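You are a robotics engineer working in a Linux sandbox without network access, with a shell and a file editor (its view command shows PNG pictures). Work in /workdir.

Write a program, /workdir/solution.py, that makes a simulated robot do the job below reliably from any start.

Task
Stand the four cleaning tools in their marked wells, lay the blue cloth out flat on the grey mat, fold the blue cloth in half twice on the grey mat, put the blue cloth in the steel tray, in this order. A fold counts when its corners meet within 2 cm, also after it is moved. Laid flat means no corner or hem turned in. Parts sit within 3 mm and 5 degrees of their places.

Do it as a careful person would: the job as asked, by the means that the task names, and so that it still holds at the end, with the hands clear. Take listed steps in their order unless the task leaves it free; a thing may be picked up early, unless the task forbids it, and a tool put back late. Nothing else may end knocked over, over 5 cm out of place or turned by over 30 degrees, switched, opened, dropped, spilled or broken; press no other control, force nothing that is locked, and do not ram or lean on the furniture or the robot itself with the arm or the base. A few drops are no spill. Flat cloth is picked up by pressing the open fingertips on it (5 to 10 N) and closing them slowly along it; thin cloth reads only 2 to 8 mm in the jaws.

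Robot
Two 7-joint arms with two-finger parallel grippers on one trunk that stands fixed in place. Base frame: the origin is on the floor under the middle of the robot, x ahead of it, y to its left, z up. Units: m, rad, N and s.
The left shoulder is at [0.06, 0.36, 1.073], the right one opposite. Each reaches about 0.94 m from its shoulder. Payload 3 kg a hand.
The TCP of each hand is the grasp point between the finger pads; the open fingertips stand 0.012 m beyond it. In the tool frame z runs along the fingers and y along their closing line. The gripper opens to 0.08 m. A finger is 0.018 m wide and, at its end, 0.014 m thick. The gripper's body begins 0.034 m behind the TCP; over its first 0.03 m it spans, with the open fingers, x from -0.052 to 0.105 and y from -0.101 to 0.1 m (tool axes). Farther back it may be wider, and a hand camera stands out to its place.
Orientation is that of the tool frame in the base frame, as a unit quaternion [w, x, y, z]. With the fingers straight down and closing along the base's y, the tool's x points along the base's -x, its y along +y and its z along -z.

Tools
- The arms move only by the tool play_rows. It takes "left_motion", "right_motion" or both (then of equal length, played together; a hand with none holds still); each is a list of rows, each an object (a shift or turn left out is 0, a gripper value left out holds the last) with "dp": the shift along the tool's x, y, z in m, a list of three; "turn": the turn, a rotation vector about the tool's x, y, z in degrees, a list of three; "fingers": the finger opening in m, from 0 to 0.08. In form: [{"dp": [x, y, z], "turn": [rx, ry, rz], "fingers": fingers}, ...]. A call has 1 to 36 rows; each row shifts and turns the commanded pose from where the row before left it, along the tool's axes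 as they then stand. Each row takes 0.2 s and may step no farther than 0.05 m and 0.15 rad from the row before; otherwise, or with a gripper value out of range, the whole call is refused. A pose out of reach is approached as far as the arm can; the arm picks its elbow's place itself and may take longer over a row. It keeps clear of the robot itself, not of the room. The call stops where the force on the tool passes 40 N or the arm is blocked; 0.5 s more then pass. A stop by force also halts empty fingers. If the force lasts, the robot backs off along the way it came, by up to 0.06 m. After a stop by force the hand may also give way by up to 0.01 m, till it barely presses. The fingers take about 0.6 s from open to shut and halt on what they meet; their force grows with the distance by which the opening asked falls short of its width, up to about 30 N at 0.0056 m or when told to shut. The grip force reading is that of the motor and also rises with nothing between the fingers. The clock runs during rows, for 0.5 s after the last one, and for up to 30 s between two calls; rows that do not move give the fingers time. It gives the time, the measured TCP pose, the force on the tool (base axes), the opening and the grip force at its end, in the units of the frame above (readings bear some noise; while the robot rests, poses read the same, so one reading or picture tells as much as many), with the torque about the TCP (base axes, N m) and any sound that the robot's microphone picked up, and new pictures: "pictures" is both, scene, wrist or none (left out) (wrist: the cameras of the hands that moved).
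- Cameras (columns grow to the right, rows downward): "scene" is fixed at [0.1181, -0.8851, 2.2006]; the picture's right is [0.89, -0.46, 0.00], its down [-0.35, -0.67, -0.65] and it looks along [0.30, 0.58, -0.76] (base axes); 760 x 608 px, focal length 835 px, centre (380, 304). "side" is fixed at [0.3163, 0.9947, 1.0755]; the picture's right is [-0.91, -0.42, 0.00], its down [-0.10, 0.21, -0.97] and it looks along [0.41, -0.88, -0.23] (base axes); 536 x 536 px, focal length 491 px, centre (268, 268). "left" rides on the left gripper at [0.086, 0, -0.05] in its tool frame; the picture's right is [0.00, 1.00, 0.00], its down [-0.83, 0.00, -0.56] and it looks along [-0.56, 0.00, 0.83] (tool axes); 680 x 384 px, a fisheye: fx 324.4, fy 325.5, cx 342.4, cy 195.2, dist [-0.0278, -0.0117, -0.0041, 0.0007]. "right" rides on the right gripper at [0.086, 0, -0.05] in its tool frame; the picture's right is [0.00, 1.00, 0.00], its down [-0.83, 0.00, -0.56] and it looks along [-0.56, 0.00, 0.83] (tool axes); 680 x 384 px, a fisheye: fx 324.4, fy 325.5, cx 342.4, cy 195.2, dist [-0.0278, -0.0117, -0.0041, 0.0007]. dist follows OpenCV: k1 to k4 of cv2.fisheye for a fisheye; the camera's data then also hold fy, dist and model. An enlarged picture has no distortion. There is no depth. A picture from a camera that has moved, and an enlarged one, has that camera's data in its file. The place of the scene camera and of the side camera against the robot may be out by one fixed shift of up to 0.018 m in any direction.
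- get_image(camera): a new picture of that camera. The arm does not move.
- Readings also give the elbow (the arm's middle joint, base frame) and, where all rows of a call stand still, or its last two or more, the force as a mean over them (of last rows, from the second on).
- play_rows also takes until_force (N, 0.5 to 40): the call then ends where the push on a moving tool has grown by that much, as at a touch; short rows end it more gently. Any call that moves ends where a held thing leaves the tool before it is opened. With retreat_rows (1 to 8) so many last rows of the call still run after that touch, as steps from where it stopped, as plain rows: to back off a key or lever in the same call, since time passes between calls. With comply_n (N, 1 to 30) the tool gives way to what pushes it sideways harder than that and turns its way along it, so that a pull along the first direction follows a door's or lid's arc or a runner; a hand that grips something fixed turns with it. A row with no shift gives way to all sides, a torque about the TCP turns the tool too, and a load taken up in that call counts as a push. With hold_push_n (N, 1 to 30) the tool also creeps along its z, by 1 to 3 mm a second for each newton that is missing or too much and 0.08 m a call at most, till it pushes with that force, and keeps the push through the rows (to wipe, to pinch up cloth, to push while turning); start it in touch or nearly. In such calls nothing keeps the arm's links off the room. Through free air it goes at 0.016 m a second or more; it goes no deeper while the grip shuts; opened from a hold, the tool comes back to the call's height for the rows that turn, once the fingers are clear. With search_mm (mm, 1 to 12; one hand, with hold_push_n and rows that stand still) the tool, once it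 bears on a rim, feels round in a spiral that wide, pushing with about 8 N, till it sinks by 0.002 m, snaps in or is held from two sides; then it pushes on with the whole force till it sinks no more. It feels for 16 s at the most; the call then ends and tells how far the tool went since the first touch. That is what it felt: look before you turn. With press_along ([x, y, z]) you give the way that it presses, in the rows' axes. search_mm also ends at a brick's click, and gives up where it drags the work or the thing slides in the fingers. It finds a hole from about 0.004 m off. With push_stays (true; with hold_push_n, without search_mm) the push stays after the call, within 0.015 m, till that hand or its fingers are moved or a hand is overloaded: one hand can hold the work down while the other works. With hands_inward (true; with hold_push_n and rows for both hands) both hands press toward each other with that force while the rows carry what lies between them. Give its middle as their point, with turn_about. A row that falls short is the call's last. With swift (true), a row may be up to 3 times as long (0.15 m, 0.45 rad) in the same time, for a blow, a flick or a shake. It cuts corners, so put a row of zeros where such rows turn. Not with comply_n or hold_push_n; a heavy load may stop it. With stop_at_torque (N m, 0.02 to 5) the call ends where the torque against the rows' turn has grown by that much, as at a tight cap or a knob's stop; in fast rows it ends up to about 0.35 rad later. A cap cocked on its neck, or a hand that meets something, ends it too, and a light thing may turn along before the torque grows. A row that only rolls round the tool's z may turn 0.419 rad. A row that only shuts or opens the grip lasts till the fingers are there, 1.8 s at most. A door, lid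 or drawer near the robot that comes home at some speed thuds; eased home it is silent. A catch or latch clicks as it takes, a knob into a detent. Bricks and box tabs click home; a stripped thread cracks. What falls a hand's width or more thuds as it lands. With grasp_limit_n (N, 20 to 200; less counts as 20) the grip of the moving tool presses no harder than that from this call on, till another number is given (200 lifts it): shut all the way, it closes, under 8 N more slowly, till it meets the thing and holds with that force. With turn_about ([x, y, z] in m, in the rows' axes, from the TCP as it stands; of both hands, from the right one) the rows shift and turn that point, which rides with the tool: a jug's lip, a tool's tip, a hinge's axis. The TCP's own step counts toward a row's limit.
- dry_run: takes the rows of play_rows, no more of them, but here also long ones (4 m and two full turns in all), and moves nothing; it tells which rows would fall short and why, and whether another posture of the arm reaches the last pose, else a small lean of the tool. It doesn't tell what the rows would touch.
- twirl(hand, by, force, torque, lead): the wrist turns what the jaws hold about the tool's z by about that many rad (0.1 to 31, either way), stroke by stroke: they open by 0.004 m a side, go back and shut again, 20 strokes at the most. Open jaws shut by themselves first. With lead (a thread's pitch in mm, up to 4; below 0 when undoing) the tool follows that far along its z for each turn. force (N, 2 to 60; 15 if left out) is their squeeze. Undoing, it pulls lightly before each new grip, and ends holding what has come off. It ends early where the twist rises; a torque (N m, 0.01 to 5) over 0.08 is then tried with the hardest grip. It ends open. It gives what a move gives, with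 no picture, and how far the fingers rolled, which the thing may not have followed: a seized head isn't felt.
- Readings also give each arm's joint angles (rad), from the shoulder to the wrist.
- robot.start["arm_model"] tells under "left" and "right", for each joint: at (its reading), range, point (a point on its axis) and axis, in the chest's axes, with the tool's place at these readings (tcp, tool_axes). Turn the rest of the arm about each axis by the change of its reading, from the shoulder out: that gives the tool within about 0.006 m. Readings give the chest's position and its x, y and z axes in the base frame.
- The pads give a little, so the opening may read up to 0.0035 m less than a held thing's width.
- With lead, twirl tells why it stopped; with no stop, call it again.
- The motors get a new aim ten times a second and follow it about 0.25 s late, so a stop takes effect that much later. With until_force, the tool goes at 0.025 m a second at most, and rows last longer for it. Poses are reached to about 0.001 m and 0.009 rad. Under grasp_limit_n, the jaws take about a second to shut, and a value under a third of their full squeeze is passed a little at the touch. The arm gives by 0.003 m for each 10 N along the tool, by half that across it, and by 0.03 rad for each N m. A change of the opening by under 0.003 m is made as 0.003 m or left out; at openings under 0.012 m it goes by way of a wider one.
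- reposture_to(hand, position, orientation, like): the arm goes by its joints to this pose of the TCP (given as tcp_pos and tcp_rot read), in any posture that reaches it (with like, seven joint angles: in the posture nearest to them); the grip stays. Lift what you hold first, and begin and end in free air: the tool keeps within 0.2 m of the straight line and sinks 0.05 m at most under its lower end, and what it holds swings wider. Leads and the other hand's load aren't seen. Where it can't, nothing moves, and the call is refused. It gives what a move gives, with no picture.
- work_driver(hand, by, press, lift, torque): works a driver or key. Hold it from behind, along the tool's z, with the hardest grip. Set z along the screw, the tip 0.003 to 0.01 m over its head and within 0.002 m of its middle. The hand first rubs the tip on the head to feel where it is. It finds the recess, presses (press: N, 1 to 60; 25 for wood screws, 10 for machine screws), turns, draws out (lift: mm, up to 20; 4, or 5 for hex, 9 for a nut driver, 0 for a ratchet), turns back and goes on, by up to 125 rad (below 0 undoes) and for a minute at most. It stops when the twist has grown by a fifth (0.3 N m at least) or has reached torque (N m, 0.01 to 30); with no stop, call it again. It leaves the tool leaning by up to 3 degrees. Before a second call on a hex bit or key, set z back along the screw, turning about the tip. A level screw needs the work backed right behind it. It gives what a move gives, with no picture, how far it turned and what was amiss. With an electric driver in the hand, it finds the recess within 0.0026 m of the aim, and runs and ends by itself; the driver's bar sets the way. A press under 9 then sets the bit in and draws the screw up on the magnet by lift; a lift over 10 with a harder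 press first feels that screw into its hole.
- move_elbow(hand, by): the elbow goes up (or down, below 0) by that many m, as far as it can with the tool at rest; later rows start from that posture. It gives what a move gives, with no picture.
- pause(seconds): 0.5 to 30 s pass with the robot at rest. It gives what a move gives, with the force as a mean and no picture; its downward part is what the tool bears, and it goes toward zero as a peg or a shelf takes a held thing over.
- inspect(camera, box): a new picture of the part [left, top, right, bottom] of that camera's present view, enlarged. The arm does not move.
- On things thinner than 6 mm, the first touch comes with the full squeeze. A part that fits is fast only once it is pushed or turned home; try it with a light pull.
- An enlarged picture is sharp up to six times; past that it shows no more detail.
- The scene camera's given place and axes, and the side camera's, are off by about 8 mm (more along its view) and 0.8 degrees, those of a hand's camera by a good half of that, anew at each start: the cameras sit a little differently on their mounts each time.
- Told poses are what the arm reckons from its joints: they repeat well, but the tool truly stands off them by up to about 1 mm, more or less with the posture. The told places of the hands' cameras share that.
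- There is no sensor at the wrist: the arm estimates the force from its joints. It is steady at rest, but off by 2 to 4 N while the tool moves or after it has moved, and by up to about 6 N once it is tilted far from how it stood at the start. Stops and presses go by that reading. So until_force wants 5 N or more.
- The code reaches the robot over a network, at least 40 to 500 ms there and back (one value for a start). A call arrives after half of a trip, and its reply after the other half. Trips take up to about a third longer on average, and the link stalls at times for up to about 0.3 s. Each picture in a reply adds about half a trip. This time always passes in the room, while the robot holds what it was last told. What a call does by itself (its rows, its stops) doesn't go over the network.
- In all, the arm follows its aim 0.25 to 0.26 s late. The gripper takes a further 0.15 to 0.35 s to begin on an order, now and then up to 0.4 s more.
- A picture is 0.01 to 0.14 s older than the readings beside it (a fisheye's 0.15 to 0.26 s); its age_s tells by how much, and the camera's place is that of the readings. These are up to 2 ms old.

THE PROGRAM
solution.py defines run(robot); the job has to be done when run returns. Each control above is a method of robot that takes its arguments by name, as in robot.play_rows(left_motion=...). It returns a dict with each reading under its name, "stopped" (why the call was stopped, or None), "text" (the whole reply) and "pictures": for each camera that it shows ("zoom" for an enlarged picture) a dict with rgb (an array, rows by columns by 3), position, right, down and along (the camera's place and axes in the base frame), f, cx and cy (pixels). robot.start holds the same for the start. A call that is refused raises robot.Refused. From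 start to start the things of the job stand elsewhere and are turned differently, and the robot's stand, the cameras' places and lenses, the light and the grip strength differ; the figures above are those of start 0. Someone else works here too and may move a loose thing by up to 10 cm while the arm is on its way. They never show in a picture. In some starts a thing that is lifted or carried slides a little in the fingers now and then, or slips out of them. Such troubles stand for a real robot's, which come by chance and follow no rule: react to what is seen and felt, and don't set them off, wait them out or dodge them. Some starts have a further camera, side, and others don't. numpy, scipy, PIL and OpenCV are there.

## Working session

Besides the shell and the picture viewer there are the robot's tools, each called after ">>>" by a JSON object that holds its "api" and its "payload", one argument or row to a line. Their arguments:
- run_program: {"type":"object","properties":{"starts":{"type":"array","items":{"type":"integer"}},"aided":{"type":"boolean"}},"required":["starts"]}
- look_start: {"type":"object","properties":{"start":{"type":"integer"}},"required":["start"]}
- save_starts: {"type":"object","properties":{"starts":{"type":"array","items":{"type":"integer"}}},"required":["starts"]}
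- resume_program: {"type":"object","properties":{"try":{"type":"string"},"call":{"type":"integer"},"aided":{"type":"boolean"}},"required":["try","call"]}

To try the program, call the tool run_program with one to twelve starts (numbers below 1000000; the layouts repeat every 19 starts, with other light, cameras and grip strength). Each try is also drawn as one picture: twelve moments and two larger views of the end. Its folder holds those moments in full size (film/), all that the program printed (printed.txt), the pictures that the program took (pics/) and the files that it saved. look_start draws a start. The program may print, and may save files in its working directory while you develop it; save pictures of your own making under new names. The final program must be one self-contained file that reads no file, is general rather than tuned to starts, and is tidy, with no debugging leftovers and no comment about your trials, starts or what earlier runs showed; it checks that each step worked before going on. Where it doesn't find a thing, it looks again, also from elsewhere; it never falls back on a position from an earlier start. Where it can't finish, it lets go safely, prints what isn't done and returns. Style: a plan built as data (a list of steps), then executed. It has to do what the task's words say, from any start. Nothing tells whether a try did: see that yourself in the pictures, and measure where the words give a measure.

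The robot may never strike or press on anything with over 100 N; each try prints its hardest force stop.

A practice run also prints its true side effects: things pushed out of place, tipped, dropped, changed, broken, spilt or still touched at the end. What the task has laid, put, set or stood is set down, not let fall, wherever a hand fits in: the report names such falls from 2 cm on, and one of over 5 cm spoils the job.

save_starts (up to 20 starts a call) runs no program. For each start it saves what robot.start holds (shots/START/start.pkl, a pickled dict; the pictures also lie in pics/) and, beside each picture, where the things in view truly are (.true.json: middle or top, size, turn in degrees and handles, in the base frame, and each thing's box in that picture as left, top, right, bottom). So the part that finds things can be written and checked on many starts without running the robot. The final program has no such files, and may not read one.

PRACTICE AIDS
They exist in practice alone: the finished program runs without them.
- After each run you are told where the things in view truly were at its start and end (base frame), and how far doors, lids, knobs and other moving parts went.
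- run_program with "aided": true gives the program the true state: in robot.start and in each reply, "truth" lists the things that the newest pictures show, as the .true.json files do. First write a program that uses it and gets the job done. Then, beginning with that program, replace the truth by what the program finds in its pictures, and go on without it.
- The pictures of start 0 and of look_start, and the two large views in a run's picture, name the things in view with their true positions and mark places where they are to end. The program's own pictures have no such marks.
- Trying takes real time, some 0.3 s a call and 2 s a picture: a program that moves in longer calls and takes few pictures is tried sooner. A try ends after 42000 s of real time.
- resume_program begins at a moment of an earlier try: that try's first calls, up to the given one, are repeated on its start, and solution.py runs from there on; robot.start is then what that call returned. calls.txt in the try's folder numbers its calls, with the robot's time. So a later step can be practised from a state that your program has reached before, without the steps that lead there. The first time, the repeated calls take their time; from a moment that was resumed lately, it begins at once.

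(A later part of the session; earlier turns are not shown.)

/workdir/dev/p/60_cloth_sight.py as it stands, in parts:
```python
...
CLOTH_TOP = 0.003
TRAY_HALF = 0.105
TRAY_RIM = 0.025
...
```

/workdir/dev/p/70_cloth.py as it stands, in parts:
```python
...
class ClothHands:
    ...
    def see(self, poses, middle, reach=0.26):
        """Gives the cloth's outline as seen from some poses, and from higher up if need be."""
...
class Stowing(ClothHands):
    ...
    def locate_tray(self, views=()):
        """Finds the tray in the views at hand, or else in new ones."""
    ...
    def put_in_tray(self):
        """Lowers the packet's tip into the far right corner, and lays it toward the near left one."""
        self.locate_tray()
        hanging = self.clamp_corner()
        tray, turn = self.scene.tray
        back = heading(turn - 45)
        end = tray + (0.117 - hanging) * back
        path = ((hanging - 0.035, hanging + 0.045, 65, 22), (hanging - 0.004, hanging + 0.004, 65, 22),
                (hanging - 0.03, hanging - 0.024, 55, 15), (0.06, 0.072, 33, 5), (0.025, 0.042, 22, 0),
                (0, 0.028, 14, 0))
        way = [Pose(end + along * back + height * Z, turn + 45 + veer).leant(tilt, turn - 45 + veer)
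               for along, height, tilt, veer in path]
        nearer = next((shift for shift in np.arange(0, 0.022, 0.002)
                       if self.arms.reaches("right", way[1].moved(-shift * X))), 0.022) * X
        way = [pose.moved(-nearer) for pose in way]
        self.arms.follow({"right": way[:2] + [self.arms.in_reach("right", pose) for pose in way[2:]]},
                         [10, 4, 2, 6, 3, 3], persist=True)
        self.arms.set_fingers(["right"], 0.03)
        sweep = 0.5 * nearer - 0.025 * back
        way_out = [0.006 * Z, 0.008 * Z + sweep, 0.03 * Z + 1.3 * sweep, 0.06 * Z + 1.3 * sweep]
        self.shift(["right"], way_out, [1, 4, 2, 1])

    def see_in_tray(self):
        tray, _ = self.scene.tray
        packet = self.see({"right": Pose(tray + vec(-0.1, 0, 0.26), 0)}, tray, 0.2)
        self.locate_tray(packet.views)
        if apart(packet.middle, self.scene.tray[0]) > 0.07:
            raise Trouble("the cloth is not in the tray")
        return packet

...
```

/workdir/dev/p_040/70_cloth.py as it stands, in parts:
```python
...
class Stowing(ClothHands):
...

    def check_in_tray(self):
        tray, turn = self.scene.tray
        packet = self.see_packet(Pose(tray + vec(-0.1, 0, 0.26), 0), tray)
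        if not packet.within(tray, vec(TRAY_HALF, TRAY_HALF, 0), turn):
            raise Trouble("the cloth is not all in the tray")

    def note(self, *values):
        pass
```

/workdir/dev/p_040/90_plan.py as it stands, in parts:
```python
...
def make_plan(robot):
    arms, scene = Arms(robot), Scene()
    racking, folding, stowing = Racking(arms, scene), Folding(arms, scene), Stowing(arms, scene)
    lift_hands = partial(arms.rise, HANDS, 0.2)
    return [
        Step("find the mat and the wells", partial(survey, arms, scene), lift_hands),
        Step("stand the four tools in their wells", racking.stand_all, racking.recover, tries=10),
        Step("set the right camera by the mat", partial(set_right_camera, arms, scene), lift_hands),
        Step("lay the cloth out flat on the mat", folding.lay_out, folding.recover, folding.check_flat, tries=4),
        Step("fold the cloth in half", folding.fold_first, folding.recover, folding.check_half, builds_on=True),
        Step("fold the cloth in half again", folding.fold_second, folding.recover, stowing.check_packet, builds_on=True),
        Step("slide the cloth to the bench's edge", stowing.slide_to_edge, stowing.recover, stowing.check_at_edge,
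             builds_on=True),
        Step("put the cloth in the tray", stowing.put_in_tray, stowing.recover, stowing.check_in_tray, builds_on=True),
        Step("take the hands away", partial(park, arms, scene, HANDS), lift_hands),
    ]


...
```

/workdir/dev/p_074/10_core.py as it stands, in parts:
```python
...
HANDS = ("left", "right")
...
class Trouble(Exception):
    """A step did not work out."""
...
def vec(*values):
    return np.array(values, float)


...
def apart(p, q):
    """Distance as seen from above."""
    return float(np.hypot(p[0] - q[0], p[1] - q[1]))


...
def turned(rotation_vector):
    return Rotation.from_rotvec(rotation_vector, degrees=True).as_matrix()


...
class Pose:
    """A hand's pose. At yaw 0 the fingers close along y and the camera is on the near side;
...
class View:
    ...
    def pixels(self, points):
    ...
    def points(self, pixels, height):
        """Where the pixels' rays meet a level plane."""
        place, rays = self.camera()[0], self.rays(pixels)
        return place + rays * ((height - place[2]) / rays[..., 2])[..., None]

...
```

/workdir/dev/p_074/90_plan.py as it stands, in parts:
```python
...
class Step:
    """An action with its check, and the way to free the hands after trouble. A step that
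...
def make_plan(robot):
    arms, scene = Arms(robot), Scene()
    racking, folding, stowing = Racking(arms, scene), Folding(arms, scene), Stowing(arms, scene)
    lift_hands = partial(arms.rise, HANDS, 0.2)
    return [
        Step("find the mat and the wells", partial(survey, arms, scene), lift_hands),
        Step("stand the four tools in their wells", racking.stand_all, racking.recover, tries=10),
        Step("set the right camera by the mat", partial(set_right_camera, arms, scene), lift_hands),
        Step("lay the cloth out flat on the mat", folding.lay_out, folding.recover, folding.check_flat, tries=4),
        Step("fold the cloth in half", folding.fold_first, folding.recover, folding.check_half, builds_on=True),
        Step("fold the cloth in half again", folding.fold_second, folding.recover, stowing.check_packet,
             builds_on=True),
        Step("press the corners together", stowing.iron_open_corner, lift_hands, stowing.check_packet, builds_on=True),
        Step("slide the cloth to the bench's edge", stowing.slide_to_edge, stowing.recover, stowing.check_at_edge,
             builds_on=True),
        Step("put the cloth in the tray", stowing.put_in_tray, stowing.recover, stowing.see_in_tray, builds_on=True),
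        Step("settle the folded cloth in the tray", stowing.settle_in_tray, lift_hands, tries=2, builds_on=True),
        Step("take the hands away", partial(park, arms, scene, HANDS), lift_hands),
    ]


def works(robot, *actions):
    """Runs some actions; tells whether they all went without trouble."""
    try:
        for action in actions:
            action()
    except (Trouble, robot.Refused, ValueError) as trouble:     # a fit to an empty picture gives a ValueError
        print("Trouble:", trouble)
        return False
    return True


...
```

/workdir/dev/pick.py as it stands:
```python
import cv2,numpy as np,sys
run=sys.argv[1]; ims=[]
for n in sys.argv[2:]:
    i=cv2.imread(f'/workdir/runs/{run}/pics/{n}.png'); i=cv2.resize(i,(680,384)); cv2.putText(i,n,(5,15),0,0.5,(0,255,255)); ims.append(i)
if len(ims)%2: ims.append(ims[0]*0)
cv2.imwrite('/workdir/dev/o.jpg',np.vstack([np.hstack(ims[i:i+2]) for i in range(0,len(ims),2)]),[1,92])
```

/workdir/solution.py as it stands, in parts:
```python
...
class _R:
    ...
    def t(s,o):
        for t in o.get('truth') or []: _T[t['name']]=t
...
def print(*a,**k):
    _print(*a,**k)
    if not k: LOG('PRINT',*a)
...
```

View /workdir/dev/o.jpg

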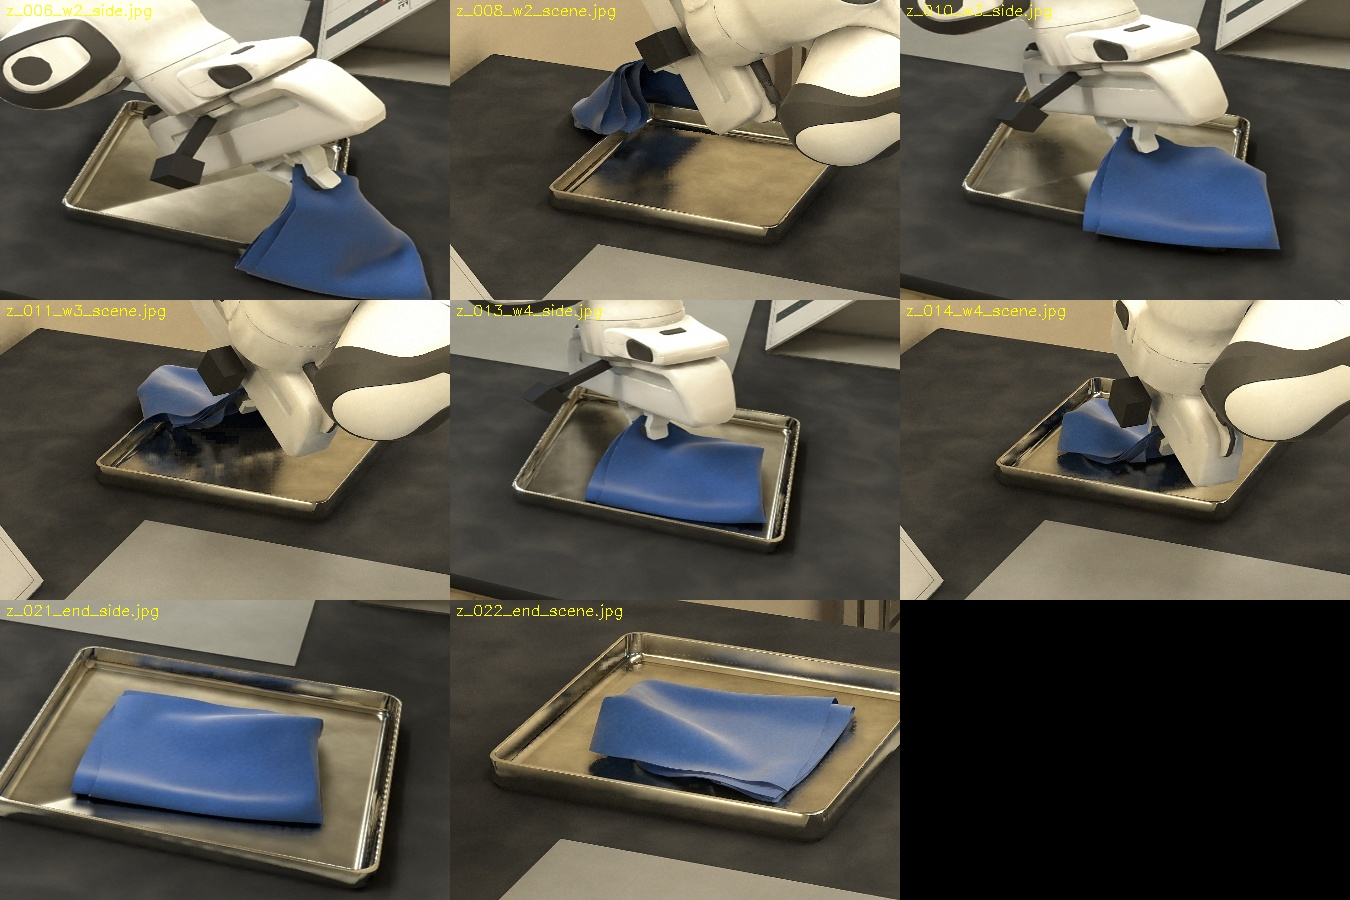

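```bash
cd /workdir && python3 - <<'E'
p='dev/p/70_cloth.py'; s=open(p).read()
i=s.index('    def see_in_tray(self):')
s=s[:i]+'''    def check_in_tray(self):
        tray, _ = self.scene.tray
        packet = self.see({"right": Pose(tray + vec(-0.1, 0, 0.26), 0)}, tray, 0.2)
        self.locate_tray(packet.views)
        if apart(packet.middle, self.scene.tray[0]) > 0.07:
            raise Trouble("the cloth is not in the tray")

    def check_tidy(self):
        """Judges the packet without touching it: on the tray's floor its layers slide apart."""
        packet, (tray, turn) = self.scene.cloth, self.scene.tray
        view = packet.views[-1]
        at_rim = view.points(view.pixels(packet.rim + CLOTH_TOP * Z), TRAY_RIM)
        if abs((at_rim - tray) @ turned(turn * Z))[:, :2].max() > TRAY_HALF + 0.003:
            raise Trouble("a part of the cloth lies on the tray's rim")
        if max(packet.size) > 0.185:
            raise Trouble("the folds have come open in the tray")
'''
s=s.replace('''"""Lowers the packet's tip into the far right corner, and lays it toward the near left one."""''','''"""Lowers the packet's tip over the far right corner, and draws it in toward the near left one."""''')
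open(p,'w').write(s)
p='dev/p/90_plan.py'; s=open(p).read()
old=s[s.index('        Step("put the cloth in the tray"'):s.index('    ]\n\n\ndef works')]
new='''        Step("put the cloth in the tray", stowing.put_in_tray, stowing.recover, stowing.check_in_tray, builds_on=True),
        Step("leave the cloth folded inside the tray, with the hands clear", partial(park, arms, scene, HANDS),
             lift_hands, stowing.check_tidy, tries=2),
'''
open(p,'w').write(s.replace(old,new))
E
grep -n TRAY_FLOOR dev/p/*.py; sed -i 's/see_in_tray/check_in_tray/' dev/x_cloth.py; cat dev/smoke.py | head -80
```

```text
dev/p/60_cloth_sight.py:7:TRAY_FLOOR = 0.004
"""runs solution.py against a kinematic dummy that draws a flat scene"""
import pickle,os,sys,numpy as np,cv2
from scipy.spatial.transform import Rotation as Rot
os.makedirs('/tmp/smoke',exist_ok=True); os.chdir('/tmp/smoke')
G={}; exec(compile(open('/workdir/solution.py').read(),'solution.py','exec'),G)
S=pickle.load(open('/workdir/shots/0/start.pkl','rb')); m=np.array([.718,.165,0])
def sq(c,a,b,t=0):
    R=Rot.from_rotvec([0,0,t],degrees=True).as_matrix(); return [m+c+R@np.array([i*a,j*b,0]) for i,j in((1,1),(1,-1),(-1,-1),(-1,1))]
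V=lambda x,y:np.array([x,y,0.])
SH={'lay':sq(V(-.1,-.33),.08,.135),'flat':sq(V(-.025,-.026),.137,.137),'half':sq(V(-.1,-.026),.071,.137),'packet':sq(V(-.1,-.095),.071,.071),
    'edge':sq(V(-.085,-.535-.036+.098),.071,.071,33),'tray':sq(V(.145,-.325),.071,.071)}
class Rb:
    class Refused(Exception): pass
    def __init__(s):
        s.start=dict(S); s.o=dict(S); s.state='lay'; s.t=0; s.n=0
    def pic(s,h):
        w,x,y,z=s.o[h+'_tcp_rot']; R=Rot.from_quat([x,y,z,w]).as_matrix(); p=dict(S['pictures'][h])
        p.update(position=s.o[h+'_tcp_pos']+R@[.086,0,-.05],right=R@[0,1,0],down=R@[-.829,0,-.559],along=R@[-.559,0,.829])
        a=G['Arms'].__new__(G['Arms']); a.mount={h:np.zeros(6)}; a.bench_height=.74; v=G['View'].__new__(G['View']); v.arms,v.hand,v.picture,v.tool_axes=a,h,p,R
        im=np.zeros((384,680,3),np.uint8); im[:]=(150,120,70)
        P=v.points(np.dstack(np.meshgrid(np.arange(680.),np.arange(384.))),0.002); up=v.rays(np.dstack(np.meshgrid(np.arange(680.),np.arange(384.))))[...,2]>0
        def fill(q,c):
            k=~up
            for i in range(4): e=q[(i+1)%4]-q[i]; d=P-q[i]; k=k&(e[0]*d[...,1]-e[1]*d[...,0]<0)
            im[k]=c
        fill(sq(V(.1,0),.33,.535),(60,60,62)); fill(sq(V(0,0),.18,.175),(140,140,140)); fill(sq(V(.145,-.325),.112,.112),(170,150,110)); fill(SH[s.state],(60,100,185))
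        p['rgb']=im; return p
    def reposture_to(s,hand,position,orientation,like):
        o=s.o=dict(s.o); o[hand+'_tcp_pos']=np.array(position); o[hand+'_tcp_rot']=np.array(orientation); o['stopped']=None; o['pictures']={}; return o
    def play_rows(s,pictures='none',**k):
        s.n+=1; o=s.o=dict(s.o); hs=[h for h in('left','right') if h+'_motion' in k]
        assert len({len(k[h+'_motion']) for h in hs})==1
        for h in hs:
            w,x,y,z=o[h+'_tcp_rot']; R=Rot.from_quat([x,y,z,w]); p=np.array(o[h+'_tcp_pos']); assert 0<len(k[h+'_motion'])<=36
            for r in k[h+'_motion']:
                dp=np.array(r.get('dp',[0,0,0])); tn=np.array(r.get('turn',[0,0,0])); assert np.linalg.norm(dp)<=.05 and np.linalg.norm(tn)<=8.59,r
                p=p+R.apply(dp); R=R*Rot.from_rotvec(tn,degrees=True)
                if 'fingers' in r: assert 0<=r['fingers']<=.08; o[h+'_opening']=max(.002,r['fingers'])
            x,y,z,w=R.as_quat(); o[h+'_tcp_rot']=np.array([w,x,y,z]); o[h+'_tcp_pos']=p; o[h+'_force']=np.array([0,0,k.get('hold_push_n',0)])
        o['time_s']+=.5+.2*len(k[hs[0]+'_motion']); o['stopped']=None; o['text']=''
        o['pictures']={h:s.pic(h) for h in hs} if pictures!='none' else {}
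        return o
R=Rb()
def sv(arms,scene):
    scene.mat=m; scene.leaflet=np.array([[2.,2,2]])
    for t,x in zip(G['TOOLS'],(.1075,.0335,-.034,-.0955)): scene.wells[t]=m+V(x,.23); scene.stances[t]=G['Stance'](m+[x,.23,.006],np.array([0,0,1.]))
G['survey']=sv
def after(c,n,st):
    f=getattr(G[c],n)
    def g(s,*a): r=f(s,*a); R.state=st if c!='Folding' or n!='draw_over_mat' else {'lay':'flat','flat':'half'}[R.state]; return r
    setattr(G[c],n,g)
after('Folding','draw_over_mat',0); after('Folding','fold_second','packet'); after('Stowing','slide_to_edge','edge'); after('Stowing','put_in_tray','tray')
if len(sys.argv)>1: G['run']=G.get('_run',G['run']); np.seterr(all='raise')
G['run'](R); print(R.n,'calls',round(R.o['time_s']),'s')
if os.path.exists('log.txt') and 'Traceback' in open('log.txt').read(): print(open('log.txt').read()[-1200:])
```

```bash
cd /workdir && sed -i '/^TRAY_FLOOR/d' dev/p/60_cloth_sight.py && dev/build.sh && python3 dev/smoke.py && awk 'length>120' solution.py; python3 - <<'E'
import ast,re
s=open('/workdir/solution.py').read(); t=ast.parse(s)
names=set()
for n in ast.walk(t):
    if isinstance(n,(ast.FunctionDef,ast.ClassDef)): names.add(n.name)
for n in t.body:
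    if isinstance(n,ast.Assign):
        for x in ast.walk(n.targets[0]):
            if isinstance(x,ast.Name): names.add(x.id)
    if isinstance(n,(ast.Import,ast.ImportFrom)): names|={a.asname or a.name for a in n.names}
print('unused:',[n for n in names if len(re.findall(r'\b'+n+r'\b',s))<2])
E
cp solution.py dev/final_085.py; rm -rf dev/p_085; cp -r dev/p dev/p_085
```

```text
1671 lines
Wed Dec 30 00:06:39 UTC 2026
The job is done.
101 calls 192 s
unused: ['__getitem__']
```

>>> {"api": "run_program", "payload": {
  "starts": [212,213,214,215,216,217,218,219,220,221,222,223],
  "aided": false
}}

```text
start 212: the program ran to its end; ended at 430 s after 216 calls; force stops 0; side effects: none; picture: runs/085_start212/film.png
truly, at the start (base frame, m): dust blower middle [0.575, 0.518, 0.797], turned 129.0 degrees; dropper bottle middle [0.842, 0.517, 0.785], turned 152.0 degrees; swab tube middle [0.763, 0.512, 0.789], turned -84.0 degrees; lens brush middle [0.635, 0.493, 0.791], turned -96.0 degrees; blue cloth middle [0.601, -0.191, 0.746], its own corners [[0.514, -0.286, 0.741], [0.659, -0.353, 0.741], [0.609, -0.109, 0.749], [0.559, -0.026, 0.741]], 51% lying open; grey mat top [0.718, 0.165, 0.742], turned -90.0 degrees; steel tray top [0.863, -0.16, 0.744], turned -90.0 degrees; steel tray middle [0.863, -0.16, 0.752], turned -90.0 degrees; thumb nut middle [0.718, 0.698, 0.746], turned 90.0 degrees
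truly, at the end (base frame, m): dust blower middle [0.825, 0.395, 0.803], turned 128.0 degrees; dropper bottle middle [0.752, 0.395, 0.791], turned -102.0 degrees; swab tube middle [0.684, 0.396, 0.795], turned -83.0 degrees; lens brush middle [0.622, 0.395, 0.798], turned -68.0 degrees; blue cloth middle [0.86, -0.161, 0.748], its own corners [[0.797, -0.093, 0.746], [0.8, -0.094, 0.747], [0.797, -0.094, 0.748], [0.799, -0.105, 0.749]], 25% lying open; grey mat top [0.718, 0.165, 0.742], turned -90.0 degrees; steel tray top [0.863, -0.16, 0.744], turned -90.0 degrees; thumb nut middle [0.718, 0.698, 0.746], turned 90.0 degrees; steel tray middle [0.863, -0.16, 0.752], turned -90.0 degrees; thumb nut middle [0.788, 0.698, 0.746], turned 90.0 degrees
Trouble: stopped in row 11 (left hand): the held thing left the tool; the commanded pose is now the measured one
The job is done.

start 213: the program ran to its end; ended at 413 s after 198 calls; force stops 0; side effects: none; picture: runs/085_start213/film.png
truly, at the start (base frame, m): dust blower middle [0.569, 0.405, 0.797], turned 84.0 degrees; dropper bottle middle [0.563, 0.329, 0.785], turned 33.0 degrees; swab tube middle [0.782, 0.365, 0.789], turned -86.0 degrees; lens brush middle [0.655, 0.413, 0.791], turned -71.0 degrees; blue cloth middle [0.621, -0.301, 0.746], its own corners [[0.561, -0.415, 0.741], [0.718, -0.443, 0.741], [0.607, -0.22, 0.749], [0.539, -0.152, 0.741]], 51% lying open; grey mat top [0.718, 0.065, 0.742], turned -90.0 degrees; steel tray top [0.863, -0.26, 0.744], turned -90.0 degrees
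truly, at the end (base frame, m): dust blower middle [0.826, 0.296, 0.803], turned 83.0 degrees; dropper bottle middle [0.752, 0.295, 0.791], turned 33.0 degrees; swab tube middle [0.684, 0.294, 0.795], turned -86.0 degrees; lens brush middle [0.621, 0.295, 0.798], turned -41.0 degrees; blue cloth middle [0.856, -0.258, 0.75], its own corners [[0.796, -0.189, 0.746], [0.799, -0.19, 0.747], [0.794, -0.192, 0.748], [0.792, -0.202, 0.749]], 24% lying open; grey mat top [0.718, 0.065, 0.742], turned -90.0 degrees; steel tray top [0.863, -0.26, 0.744], turned -90.0 degrees; steel tray middle [0.863, -0.26, 0.752], turned -90.0 degrees; thumb nut middle [0.788, 0.598, 0.746], turned 90.0 degrees
The job is done.

start 214: the program ran to its end; ended at 411 s after 209 calls; force stops 0; side effects: none; picture: runs/085_start214/film.png
truly, at the start (base frame, m): dust blower middle [0.397, 0.436, 0.797], turned -87.0 degrees; dropper bottle middle [0.774, 0.473, 0.785], turned 68.0 degrees; swab tube middle [0.562, 0.49, 0.789], turned -58.0 degrees; lens brush middle [0.464, 0.42, 0.791], turned -97.0 degrees; blue cloth middle [0.434, -0.216, 0.746], its own corners [[0.363, -0.328, 0.741], [0.521, -0.365, 0.741], [0.426, -0.135, 0.749], [0.362, -0.062, 0.741]], 51% lying open; grey mat top [0.568, 0.115, 0.742], turned -90.0 degrees; steel tray top [0.713, -0.21, 0.744], turned -90.0 degrees; steel tray middle [0.713, -0.21, 0.752], turned -90.0 degrees; thumb nut middle [0.568, 0.648, 0.746], turned 90.0 degrees
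truly, at the end (base frame, m): dust blower middle [0.675, 0.345, 0.803], turned -87.0 degrees; dropper bottle middle [0.602, 0.345, 0.791], turned 69.0 degrees; swab tube middle [0.533, 0.345, 0.795], turned -58.0 degrees; lens brush middle [0.472, 0.345, 0.798], turned -82.0 degrees; blue cloth middle [0.709, -0.211, 0.752], its own corners [[0.645, -0.144, 0.745], [0.649, -0.148, 0.746], [0.644, -0.14, 0.746], [0.648, -0.152, 0.748]], 25% lying open; grey mat top [0.568, 0.115, 0.742], turned -90.0 degrees; steel tray top [0.713, -0.21, 0.744], turned -90.0 degrees; thumb nut middle [0.568, 0.648, 0.746], turned 90.0 degrees; steel tray middle [0.713, -0.21, 0.752], turned -90.0 degrees; thumb nut middle [0.638, 0.648, 0.746], turned 90.0 degrees
The job is done.

start 215: the program ran to its end; ended at 419 s after 197 calls; force stops 0; side effects: none; picture: runs/085_start215/film.png
truly, at the start (base frame, m): dust blower middle [0.577, 0.46, 0.797], turned 70.0 degrees; dropper bottle middle [0.649, 0.496, 0.785], turned -121.0 degrees; swab tube middle [0.854, 0.47, 0.789], turned -86.0 degrees; lens brush middle [0.751, 0.453, 0.791], turned -117.0 degrees; blue cloth middle [0.628, -0.226, 0.746], its own corners [[0.56, -0.337, 0.741], [0.716, -0.374, 0.741], [0.619, -0.144, 0.749], [0.555, -0.073, 0.741]], 52% lying open; grey mat top [0.768, 0.115, 0.742], turned -90.0 degrees; steel tray top [0.913, -0.21, 0.744], turned -90.0 degrees; thumb nut middle [0.768, 0.648, 0.746], turned 90.0 degrees; thumb nut middle [0.838, 0.648, 0.746], turned 90.0 degrees
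truly, at the end (base frame, m): dust blower middle [0.875, 0.346, 0.803], turned 70.0 degrees; dropper bottle middle [0.802, 0.346, 0.791], turned -61.0 degrees; swab tube middle [0.734, 0.345, 0.795], turned -26.0 degrees; lens brush middle [0.671, 0.345, 0.798], turned -57.0 degrees; blue cloth middle [0.896, -0.212, 0.752], its own corners [[0.836, -0.145, 0.745], [0.837, -0.148, 0.746], [0.831, -0.143, 0.746], [0.831, -0.156, 0.748]], 25% lying open; grey mat top [0.768, 0.115, 0.742], turned -90.0 degrees; steel tray top [0.913, -0.21, 0.744], turned -90.0 degrees; thumb nut middle [0.768, 0.648, 0.746], turned 90.0 degrees; steel tray middle [0.913, -0.21, 0.752], turned -90.0 degrees; thumb nut middle [0.838, 0.648, 0.746], turned 90.0 degrees
The job is done.

start 216: the program ran to its end; ended at 391 s after 195 calls; force stops 0; side effects: none; picture: runs/085_start216/film.png
truly, at the start (base frame, m): dust blower middle [0.524, 0.376, 0.797], turned -86.0 degrees; dropper bottle middle [0.614, 0.437, 0.785], turned 36.0 degrees; swab tube middle [0.744, 0.397, 0.789], turned -72.0 degrees; lens brush middle [0.681, 0.405, 0.791], turned -58.0 degrees; blue cloth middle [0.537, -0.288, 0.746], its own corners [[0.483, -0.405, 0.741], [0.641, -0.425, 0.741], [0.52, -0.208, 0.749], [0.447, -0.144, 0.741]], 51% lying open; grey mat top [0.618, 0.065, 0.742], turned -90.0 degrees; steel tray top [0.763, -0.26, 0.744], turned -90.0 degrees; steel tray middle [0.763, -0.26, 0.752], turned -90.0 degrees
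truly, at the end (base frame, m): dust blower middle [0.725, 0.295, 0.803], turned -85.0 degrees; dropper bottle middle [0.651, 0.295, 0.791], turned 126.0 degrees; swab tube middle [0.584, 0.295, 0.795], turned -73.0 degrees; lens brush middle [0.521, 0.295, 0.798], turned 2.0 degrees; blue cloth middle [0.762, -0.261, 0.754], its own corners [[0.697, -0.197, 0.751], [0.698, -0.197, 0.752], [0.697, -0.196, 0.757], [0.707, -0.207, 0.754]], 24% lying open; grey mat top [0.618, 0.065, 0.742], turned -90.0 degrees; steel tray top [0.763, -0.26, 0.744], turned -90.0 degrees; thumb nut middle [0.618, 0.598, 0.746], turned 90.0 degrees; steel tray middle [0.763, -0.26, 0.752], turned -90.0 degrees; thumb nut middle [0.688, 0.598, 0.746], turned 90.0 degrees
The job is done.

start 217: the program ran to its end; ended at 484 s after 199 calls; force stops 0; side effects: none; picture: runs/085_start217/film.png
truly, at the start (base frame, m): dust blower middle [0.487, 0.431, 0.797], turned 128.0 degrees; dropper bottle middle [0.734, 0.406, 0.785], turned 42.0 degrees; swab tube middle [0.601, 0.434, 0.789], turned -103.0 degrees; lens brush middle [0.631, 0.381, 0.791], turned -92.0 degrees; blue cloth middle [0.497, -0.282, 0.746], its own corners [[0.449, -0.404, 0.741], [0.609, -0.414, 0.741], [0.475, -0.204, 0.749], [0.398, -0.144, 0.741]], 51% lying open; grey mat top [0.618, 0.065, 0.742], turned -90.0 degrees; steel tray top [0.763, -0.26, 0.744], turned -90.0 degrees; steel tray middle [0.763, -0.26, 0.752], turned -90.0 degrees; thumb nut middle [0.618, 0.598, 0.746], turned 90.0 degrees; cooling plate middle [0.643, 0.697, 0.745], turned -90.0 degrees
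truly, at the end (base frame, m): dust blower middle [0.726, 0.296, 0.803], turned 129.0 degrees; dropper bottle middle [0.652, 0.295, 0.791], turned 28.0 degrees; swab tube middle [0.583, 0.295, 0.795], turned -103.0 degrees; lens brush middle [0.521, 0.295, 0.797], turned -2.0 degrees; blue cloth middle [0.756, -0.261, 0.748], its own corners [[0.688, -0.196, 0.746], [0.692, -0.196, 0.747], [0.693, -0.193, 0.747], [0.693, -0.205, 0.748]], 26% lying open; grey mat top [0.618, 0.065, 0.742], turned -90.0 degrees; steel tray top [0.763, -0.26, 0.744], turned -90.0 degrees; thumb nut middle [0.618, 0.598, 0.746], turned 90.0 degrees; steel tray middle [0.763, -0.26, 0.752], turned -90.0 degrees
The job is done.

start 218: the program ran to its end; ended at 478 s after 250 calls; force stops 0; side effects: none; picture: runs/085_start218/film.png
truly, at the start (base frame, m): dust blower middle [0.561, 0.563, 0.797], turned -99.0 degrees; dropper bottle middle [0.784, 0.497, 0.785], turned -113.0 degrees; swab tube middle [0.84, 0.432, 0.789], turned -56.0 degrees; lens brush middle [0.601, 0.491, 0.791], turned -64.0 degrees; blue cloth middle [0.548, -0.184, 0.746], its own corners [[0.459, -0.277, 0.741], [0.601, -0.348, 0.741], [0.558, -0.103, 0.749], [0.511, -0.019, 0.741]], 51% lying open; grey mat top [0.668, 0.165, 0.742], turned -90.0 degrees; steel tray top [0.813, -0.16, 0.744], turned -90.0 degrees; steel tray middle [0.813, -0.16, 0.752], turned -90.0 degrees
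truly, at the end (base frame, m): dust blower middle [0.775, 0.395, 0.803], turned -99.0 degrees; dropper bottle middle [0.701, 0.395, 0.791], turned -113.0 degrees; swab tube middle [0.634, 0.395, 0.795], turned -57.0 degrees; lens brush middle [0.572, 0.395, 0.798], turned -19.0 degrees; blue cloth middle [0.725, -0.337, 0.742], its own corners [[0.753, -0.397, 0.7], [0.753, -0.398, 0.699], [0.755, -0.405, 0.698], [0.757, -0.405, 0.714]], 26% lying open; grey mat top [0.668, 0.165, 0.742], turned -90.0 degrees; steel tray top [0.813, -0.16, 0.744], turned -90.0 degrees; steel tray middle [0.813, -0.16, 0.752], turned -90.0 degrees
Trouble: the cloth's corner does not stand out over the bench as it should
Trouble: the cloth is not where it should be
Trouble: the cloth is not where it should be
Trouble: the cloth is not where it should be
Trouble: the cloth is not where it should be
Trouble: a pose is out of reach
Trouble: a pose is out of reach
Trouble: a pose is out of reach
Not done: lay the cloth out flat on the mat
Not done: fold the cloth in half
Not done: fold the cloth in half again
Not done: press the corners together
Not done: slide the cloth to the bench's edge
Not done: put the cloth in the tray
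Not done: leave the cloth folded inside the tray, with the hands clear

start 219: the program ran to its end; ended at 417 s after 197 calls; force stops 0; side effects: none; picture: runs/085_start219/film.png
truly, at the start (base frame, m): dust blower middle [0.597, 0.4, 0.797], turned 75.0 degrees; dropper bottle middle [0.857, 0.387, 0.785], turned -101.0 degrees; swab tube middle [0.799, 0.416, 0.789], turned -81.0 degrees; lens brush middle [0.753, 0.367, 0.791], turned -70.0 degrees; blue cloth middle [0.597, -0.276, 0.746], its own corners [[0.547, -0.396, 0.741], [0.706, -0.41, 0.741], [0.577, -0.198, 0.75], [0.503, -0.135, 0.741]], 51% lying open; grey mat top [0.718, 0.065, 0.742], turned -90.0 degrees; steel tray top [0.863, -0.26, 0.744], turned -90.0 degrees; steel tray middle [0.863, -0.26, 0.752], turned -90.0 degrees
truly, at the end (base frame, m): dust blower middle [0.825, 0.295, 0.803], turned 74.0 degrees; dropper bottle middle [0.752, 0.296, 0.791], turned 34.0 degrees; swab tube middle [0.683, 0.295, 0.795], turned -66.0 degrees; lens brush middle [0.621, 0.296, 0.797], turned 20.0 degrees; blue cloth middle [0.861, -0.261, 0.752], its own corners [[0.797, -0.194, 0.747], [0.799, -0.195, 0.748], [0.793, -0.195, 0.748], [0.797, -0.21, 0.749]], 25% lying open; grey mat top [0.718, 0.065, 0.742], turned -90.0 degrees; steel tray top [0.863, -0.26, 0.744], turned -90.0 degrees; thumb nut middle [0.718, 0.598, 0.746], turned 90.0 degrees; steel tray middle [0.863, -0.26, 0.752], turned -90.0 degrees; thumb nut middle [0.788, 0.598, 0.746], turned 90.0 degrees
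The job is done.

start 220: the program ran to its end; ended at 399 s after 207 calls; force stops 0; side effects: none; picture: runs/085_start220/film.png
truly, at the start (base frame, m): dust blower middle [0.499, 0.408, 0.797], turned 115.0 degrees; dropper bottle middle [0.567, 0.418, 0.785], turned 75.0 degrees; swab tube middle [0.844, 0.401, 0.789], turned -60.0 degrees; lens brush middle [0.719, 0.486, 0.791], turned -106.0 degrees; blue cloth middle [0.551, -0.213, 0.746], its own corners [[0.476, -0.318, 0.741], [0.627, -0.367, 0.741], [0.552, -0.127, 0.746], [0.489, -0.054, 0.743]], 51% lying open; grey mat top [0.668, 0.115, 0.742], turned -90.0 degrees; steel tray top [0.813, -0.21, 0.744], turned -90.0 degrees; steel tray middle [0.813, -0.21, 0.752], turned -90.0 degrees; thumb nut middle [0.668, 0.648, 0.746], turned 90.0 degrees
truly, at the end (base frame, m): dust blower middle [0.775, 0.346, 0.803], turned 115.0 degrees; dropper bottle middle [0.702, 0.345, 0.791], turned -120.0 degrees; swab tube middle [0.634, 0.345, 0.795], turned -59.0 degrees; lens brush middle [0.571, 0.345, 0.798], turned -106.0 degrees; blue cloth middle [0.813, -0.211, 0.753], its own corners [[0.749, -0.156, 0.764], [0.75, -0.159, 0.763], [0.75, -0.147, 0.77], [0.747, -0.157, 0.767]], 23% lying open; grey mat top [0.668, 0.115, 0.742], turned -90.0 degrees; steel tray top [0.813, -0.21, 0.744], turned -90.0 degrees; thumb nut middle [0.668, 0.648, 0.746], turned 90.0 degrees; steel tray middle [0.813, -0.21, 0.752], turned -90.0 degrees; thumb nut middle [0.738, 0.648, 0.746], turned 90.0 degrees
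The job is done.

start 221: the program ran to its end; ended at 387 s after 196 calls; force stops 0; side effects: none; picture: runs/085_start221/film.png
truly, at the start (base frame, m): dust blower middle [0.453, 0.434, 0.797], turned -16.0 degrees; dropper bottle middle [0.854, 0.445, 0.785], turned -27.0 degrees; swab tube middle [0.583, 0.458, 0.789], turned -114.0 degrees; lens brush middle [0.531, 0.451, 0.791], turned -123.0 degrees; blue cloth middle [0.454, -0.252, 0.746], its own corners [[0.364, -0.344, 0.741], [0.506, -0.416, 0.741], [0.465, -0.171, 0.749], [0.418, -0.086, 0.741]], 51% lying open; grey mat top [0.568, 0.115, 0.742], turned -90.0 degrees; steel tray top [0.713, -0.21, 0.744], turned -90.0 degrees; steel tray middle [0.713, -0.21, 0.752], turned -90.0 degrees; thumb nut middle [0.568, 0.648, 0.746], turned 90.0 degrees; thumb nut middle [0.638, 0.648, 0.746], turned 90.0 degrees; thumb nut middle [0.708, 0.648, 0.746], turned 90.0 degrees; glass trap chamber middle [0.783, 0.648, 0.775], turned -90.0 degrees; leaflet middle [0.906, 0.178, 0.873], turned -85.0 degrees
truly, at the end (base frame, m): dust blower middle [0.675, 0.345, 0.803], turned -16.0 degrees; dropper bottle middle [0.602, 0.346, 0.791], turned -12.0 degrees; swab tube middle [0.535, 0.345, 0.795], turned -115.0 degrees; lens brush middle [0.472, 0.346, 0.798], turned -63.0 degrees; blue cloth middle [0.71, -0.209, 0.752], its own corners [[0.646, -0.143, 0.745], [0.648, -0.145, 0.746], [0.643, -0.144, 0.747], [0.645, -0.155, 0.748]], 25% lying open; grey mat top [0.568, 0.115, 0.742], turned -90.0 degrees; steel tray top [0.713, -0.21, 0.744], turned -90.0 degrees; thumb nut middle [0.568, 0.648, 0.746], turned 90.0 degrees; steel tray middle [0.713, -0.21, 0.752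], turned -90.0 degrees; thumb nut middle [0.638, 0.648, 0.746], turned 90.0 degrees
The job is done.

start 222: the program ran to its end; ended at 409 s after 198 calls; force stops 0; side effects: none; picture: runs/085_start222/film.png
truly, at the start (base frame, m): dust blower middle [0.578, 0.412, 0.797], turned -40.0 degrees; dropper bottle middle [0.818, 0.45, 0.785], turned 50.0 degrees; swab tube middle [0.785, 0.385, 0.789], turned -88.0 degrees; lens brush middle [0.65, 0.427, 0.791], turned -62.0 degrees; blue cloth middle [0.588, -0.295, 0.746], its own corners [[0.517, -0.403, 0.741], [0.67, -0.446, 0.741], [0.582, -0.214, 0.75], [0.522, -0.139, 0.741]], 52% lying open; grey mat top [0.718, 0.065, 0.742], turned -90.0 degrees; steel tray top [0.863, -0.26, 0.744], turned -90.0 degrees; steel tray middle [0.863, -0.26, 0.752], turned -90.0 degrees
truly, at the end (base frame, m): dust blower middle [0.826, 0.295, 0.803], turned -38.0 degrees; dropper bottle middle [0.752, 0.295, 0.791], turned 51.0 degrees; swab tube middle [0.684, 0.296, 0.795], turned -88.0 degrees; lens brush middle [0.622, 0.295, 0.797], turned -61.0 degrees; blue cloth middle [0.86, -0.258, 0.752], its own corners [[0.796, -0.192, 0.753], [0.798, -0.194, 0.753], [0.794, -0.192, 0.756], [0.799, -0.204, 0.753]], 25% lying open; grey mat top [0.718, 0.065, 0.742], turned -90.0 degrees; steel tray top [0.863, -0.26, 0.744], turned -90.0 degrees; thumb nut middle [0.718, 0.598, 0.746], turned 90.0 degrees; steel tray middle [0.863, -0.26, 0.752], turned -90.0 degrees; thumb nut middle [0.788, 0.598, 0.746], turned 90.0 degrees
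The job is done.

start 223: the program ran to its end; ended at 397 s after 196 calls; force stops 0; side effects: none; picture: runs/085_start223/film.png
truly, at the start (base frame, m): dust blower middle [0.789, 0.495, 0.797], turned -8.0 degrees; dropper bottle middle [0.702, 0.55, 0.785], turned 155.0 degrees; swab tube middle [0.646, 0.509, 0.789], turned -107.0 degrees; lens brush middle [0.524, 0.487, 0.791], turned -70.0 degrees; blue cloth middle [0.539, -0.182, 0.746], its own corners [[0.468, -0.293, 0.741], [0.624, -0.332, 0.741], [0.533, -0.1, 0.749], [0.469, -0.028, 0.741]], 51% lying open; grey mat top [0.618, 0.165, 0.742], turned -90.0 degrees; steel tray top [0.763, -0.16, 0.744], turned -90.0 degrees; steel tray middle [0.763, -0.16, 0.752], turned -90.0 degrees
truly, at the end (base frame, m): dust blower middle [0.726, 0.396, 0.803], turned -7.0 degrees; dropper bottle middle [0.653, 0.395, 0.791], turned 155.0 degrees; swab tube middle [0.584, 0.396, 0.795], turned -107.0 degrees; lens brush middle [0.522, 0.395, 0.798], turned -40.0 degrees; blue cloth middle [0.763, -0.158, 0.754], its own corners [[0.698, -0.098, 0.756], [0.701, -0.098, 0.756], [0.697, -0.095, 0.761], [0.696, -0.109, 0.757]], 24% lying open; grey mat top [0.618, 0.165, 0.742], turned -90.0 degrees; steel tray top [0.763, -0.16, 0.744], turned -90.0 degrees; thumb nut middle [0.618, 0.698, 0.746], turned 90.0 degrees; steel tray middle [0.763, -0.16, 0.752], turned -90.0 degrees; thumb nut middle [0.688, 0.698, 0.746], turned 90.0 degrees
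The job is done.
```

```bash
cd /workdir; ls runs/085_start218/pics | grep png | tail -32 | tr '\n' ' '; sed -n 168,215p runs/085_start218/calls.txt | tr '\n' ';'
```

```text
181_left.png 181_right.png 188_right.png 197_right.png 199_right.png 209_right.png 211_right.png 214_right.png 224_right.png 227_right.png 229_right.png 232_right.png 234_right.png 236_left.png 236_right.png 239_left.png 239_right.png 241_left.png 241_right.png 243_left.png 243_right.png 246_right.png 256_left.png 256_right.png 260_right.png 270_left.png 270_right.png 275_right.png 277_right.png 279_right.png 291_left.png 291_right.png 168 325.6 s play_rows;169 327.0 s play_rows;170 328.0 s play_rows;171 329.6 s play_rows;172 330.5 s play_rows;173 334.9 s play_rows;174 335.7 s play_rows;175 337.0 s play_rows;176 337.8 s play_rows;177 341.3 s play_rows;178 342.1 s play_rows;179 345.5 s play_rows;180 347.1 s play_rows;181 348.4 s play_rows;182 349.8 s play_rows;183 356.8 s play_rows;184 358.8 s play_rows;185 359.8 s play_rows;186 360.9 s play_rows;187 361.7 s play_rows;188 362.6 s play_rows;189 365.8 s play_rows;190 366.6 s play_rows;191 367.9 s play_rows;192 368.7 s play_rows;193 369.9 s play_rows;194 371.1 s play_rows;195 371.9 s play_rows;196 373.2 s play_rows;197 374.0 s play_rows;198 377.8 s play_rows;199 378.6 s play_rows;200 380.1 s play_rows;201 380.9 s play_rows;202 384.4 s play_rows;203 385.9 s play_rows;204 387.5 s play_rows;205 388.2 s play_rows;206 391.5 s play_rows;207 393.5 s play_rows;208 394.3 s play_rows;209 397.7 s play_rows;210 399.3 s play_rows;211 400.7 s play_rows;212 402.1 s play_rows;213 404.2 s play_rows;214 405.4 s play_rows;215 406.4 s play_rows;
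```

View /workdir/runs/085_start218/film.png

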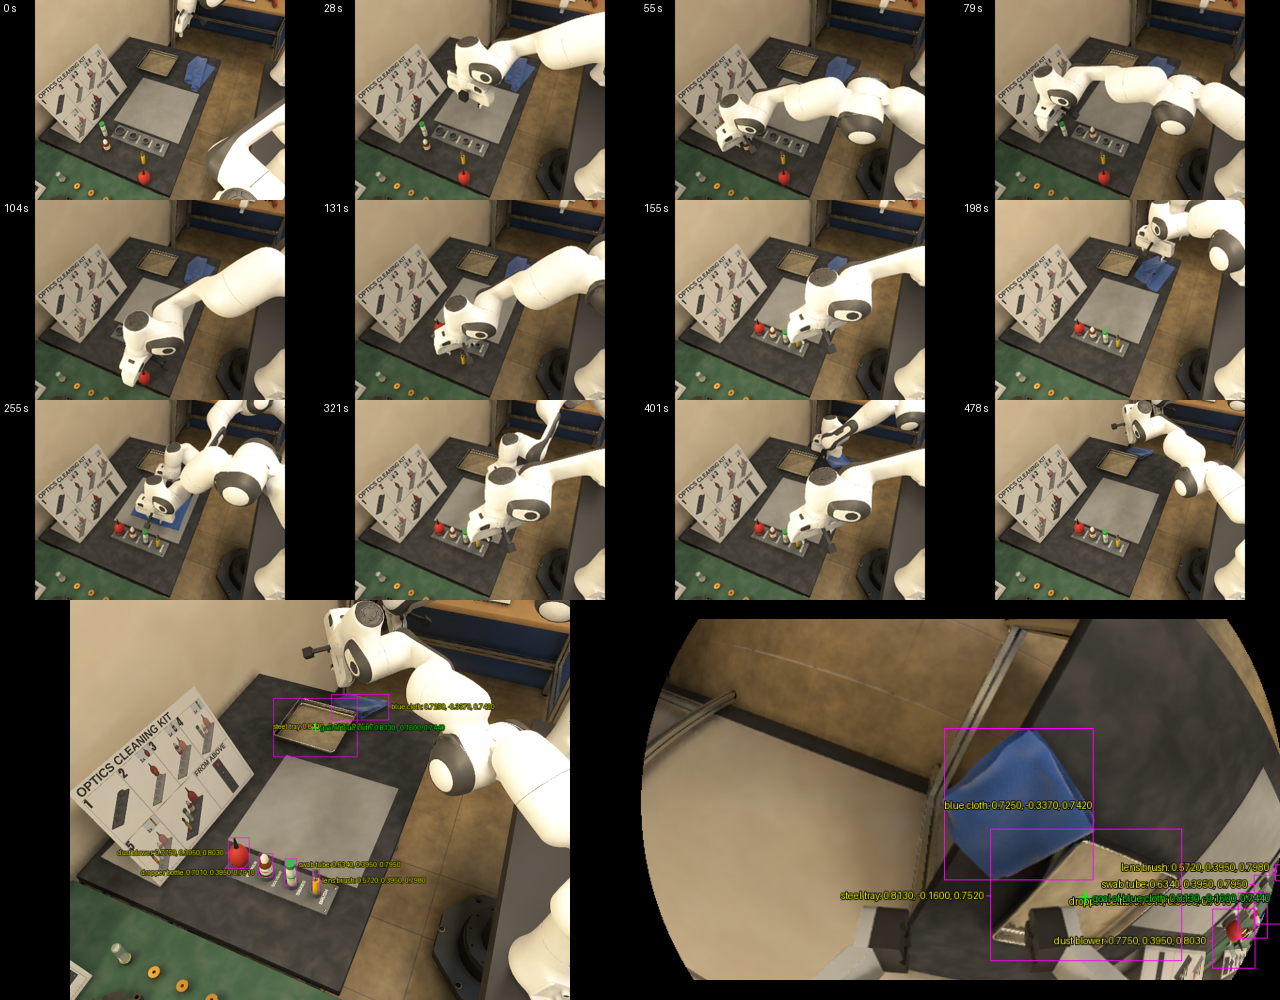

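```bash
cd /workdir && ls && ls dev dev/p && wc -l dev/p/*.py && python3 dev/pick.py 085_start218 209_right 211_right 214_right 224_right 227_right 229_right
```

```text
dev
pics
runs
shots
solution.py
start0
dev:
S.pkl
base.py
base2.py
base3.py
base4.py
base5.py
base6.py
base7.py
base8.py
base9.py
build.sh
cam.py
crop.py
dr.py
dr2.py
draw_off_mat.txt
f2.py
f90.py
fh.py
fh2.py
final_076.py
final_085.py
fl.py
fn.py
gaps.py
l.sh
lay.py
lay2.py
lay3.py
lg.sh
m.py
m0.jpg
m1.jpg
m2.jpg
m3.jpg
mk.sh
mkres.py
mont.py
n.py
o.jpg
o1.jpg
o2.jpg
off.py
p
p_035
p_039
p_040
p_052
p_063
p_074
p_085
pick.py
pin.sh
rimt.py
six.py
smoke.py
sumr.py
t1.py
t2.py
t3.py
t4.py
t5.py
t6.py
t7.py
t8.py
t9.py
top.py
tr.py
x_cloth.py
x_collect.py
x_k.py
x_kin.py
x_lay.py
x_log.py
x_pin.py
x_pinch.py
x_pk.py
x_prof.py
x_rel.py
x_res.py
x_tools.py
zb.py
zm.py
zz.py

dev/p:
10_core.py
20_mat.py
30_tools.py
40_survey.py
50_rack.py
60_cloth_sight.py
70_cloth.py
90_plan.py
  308 dev/p/10_core.py
  109 dev/p/20_mat.py
  306 dev/p/30_tools.py
   62 dev/p/40_survey.py
  311 dev/p/50_rack.py
  111 dev/p/60_cloth_sight.py
  389 dev/p/70_cloth.py
   61 dev/p/90_plan.py
 1657 total
```

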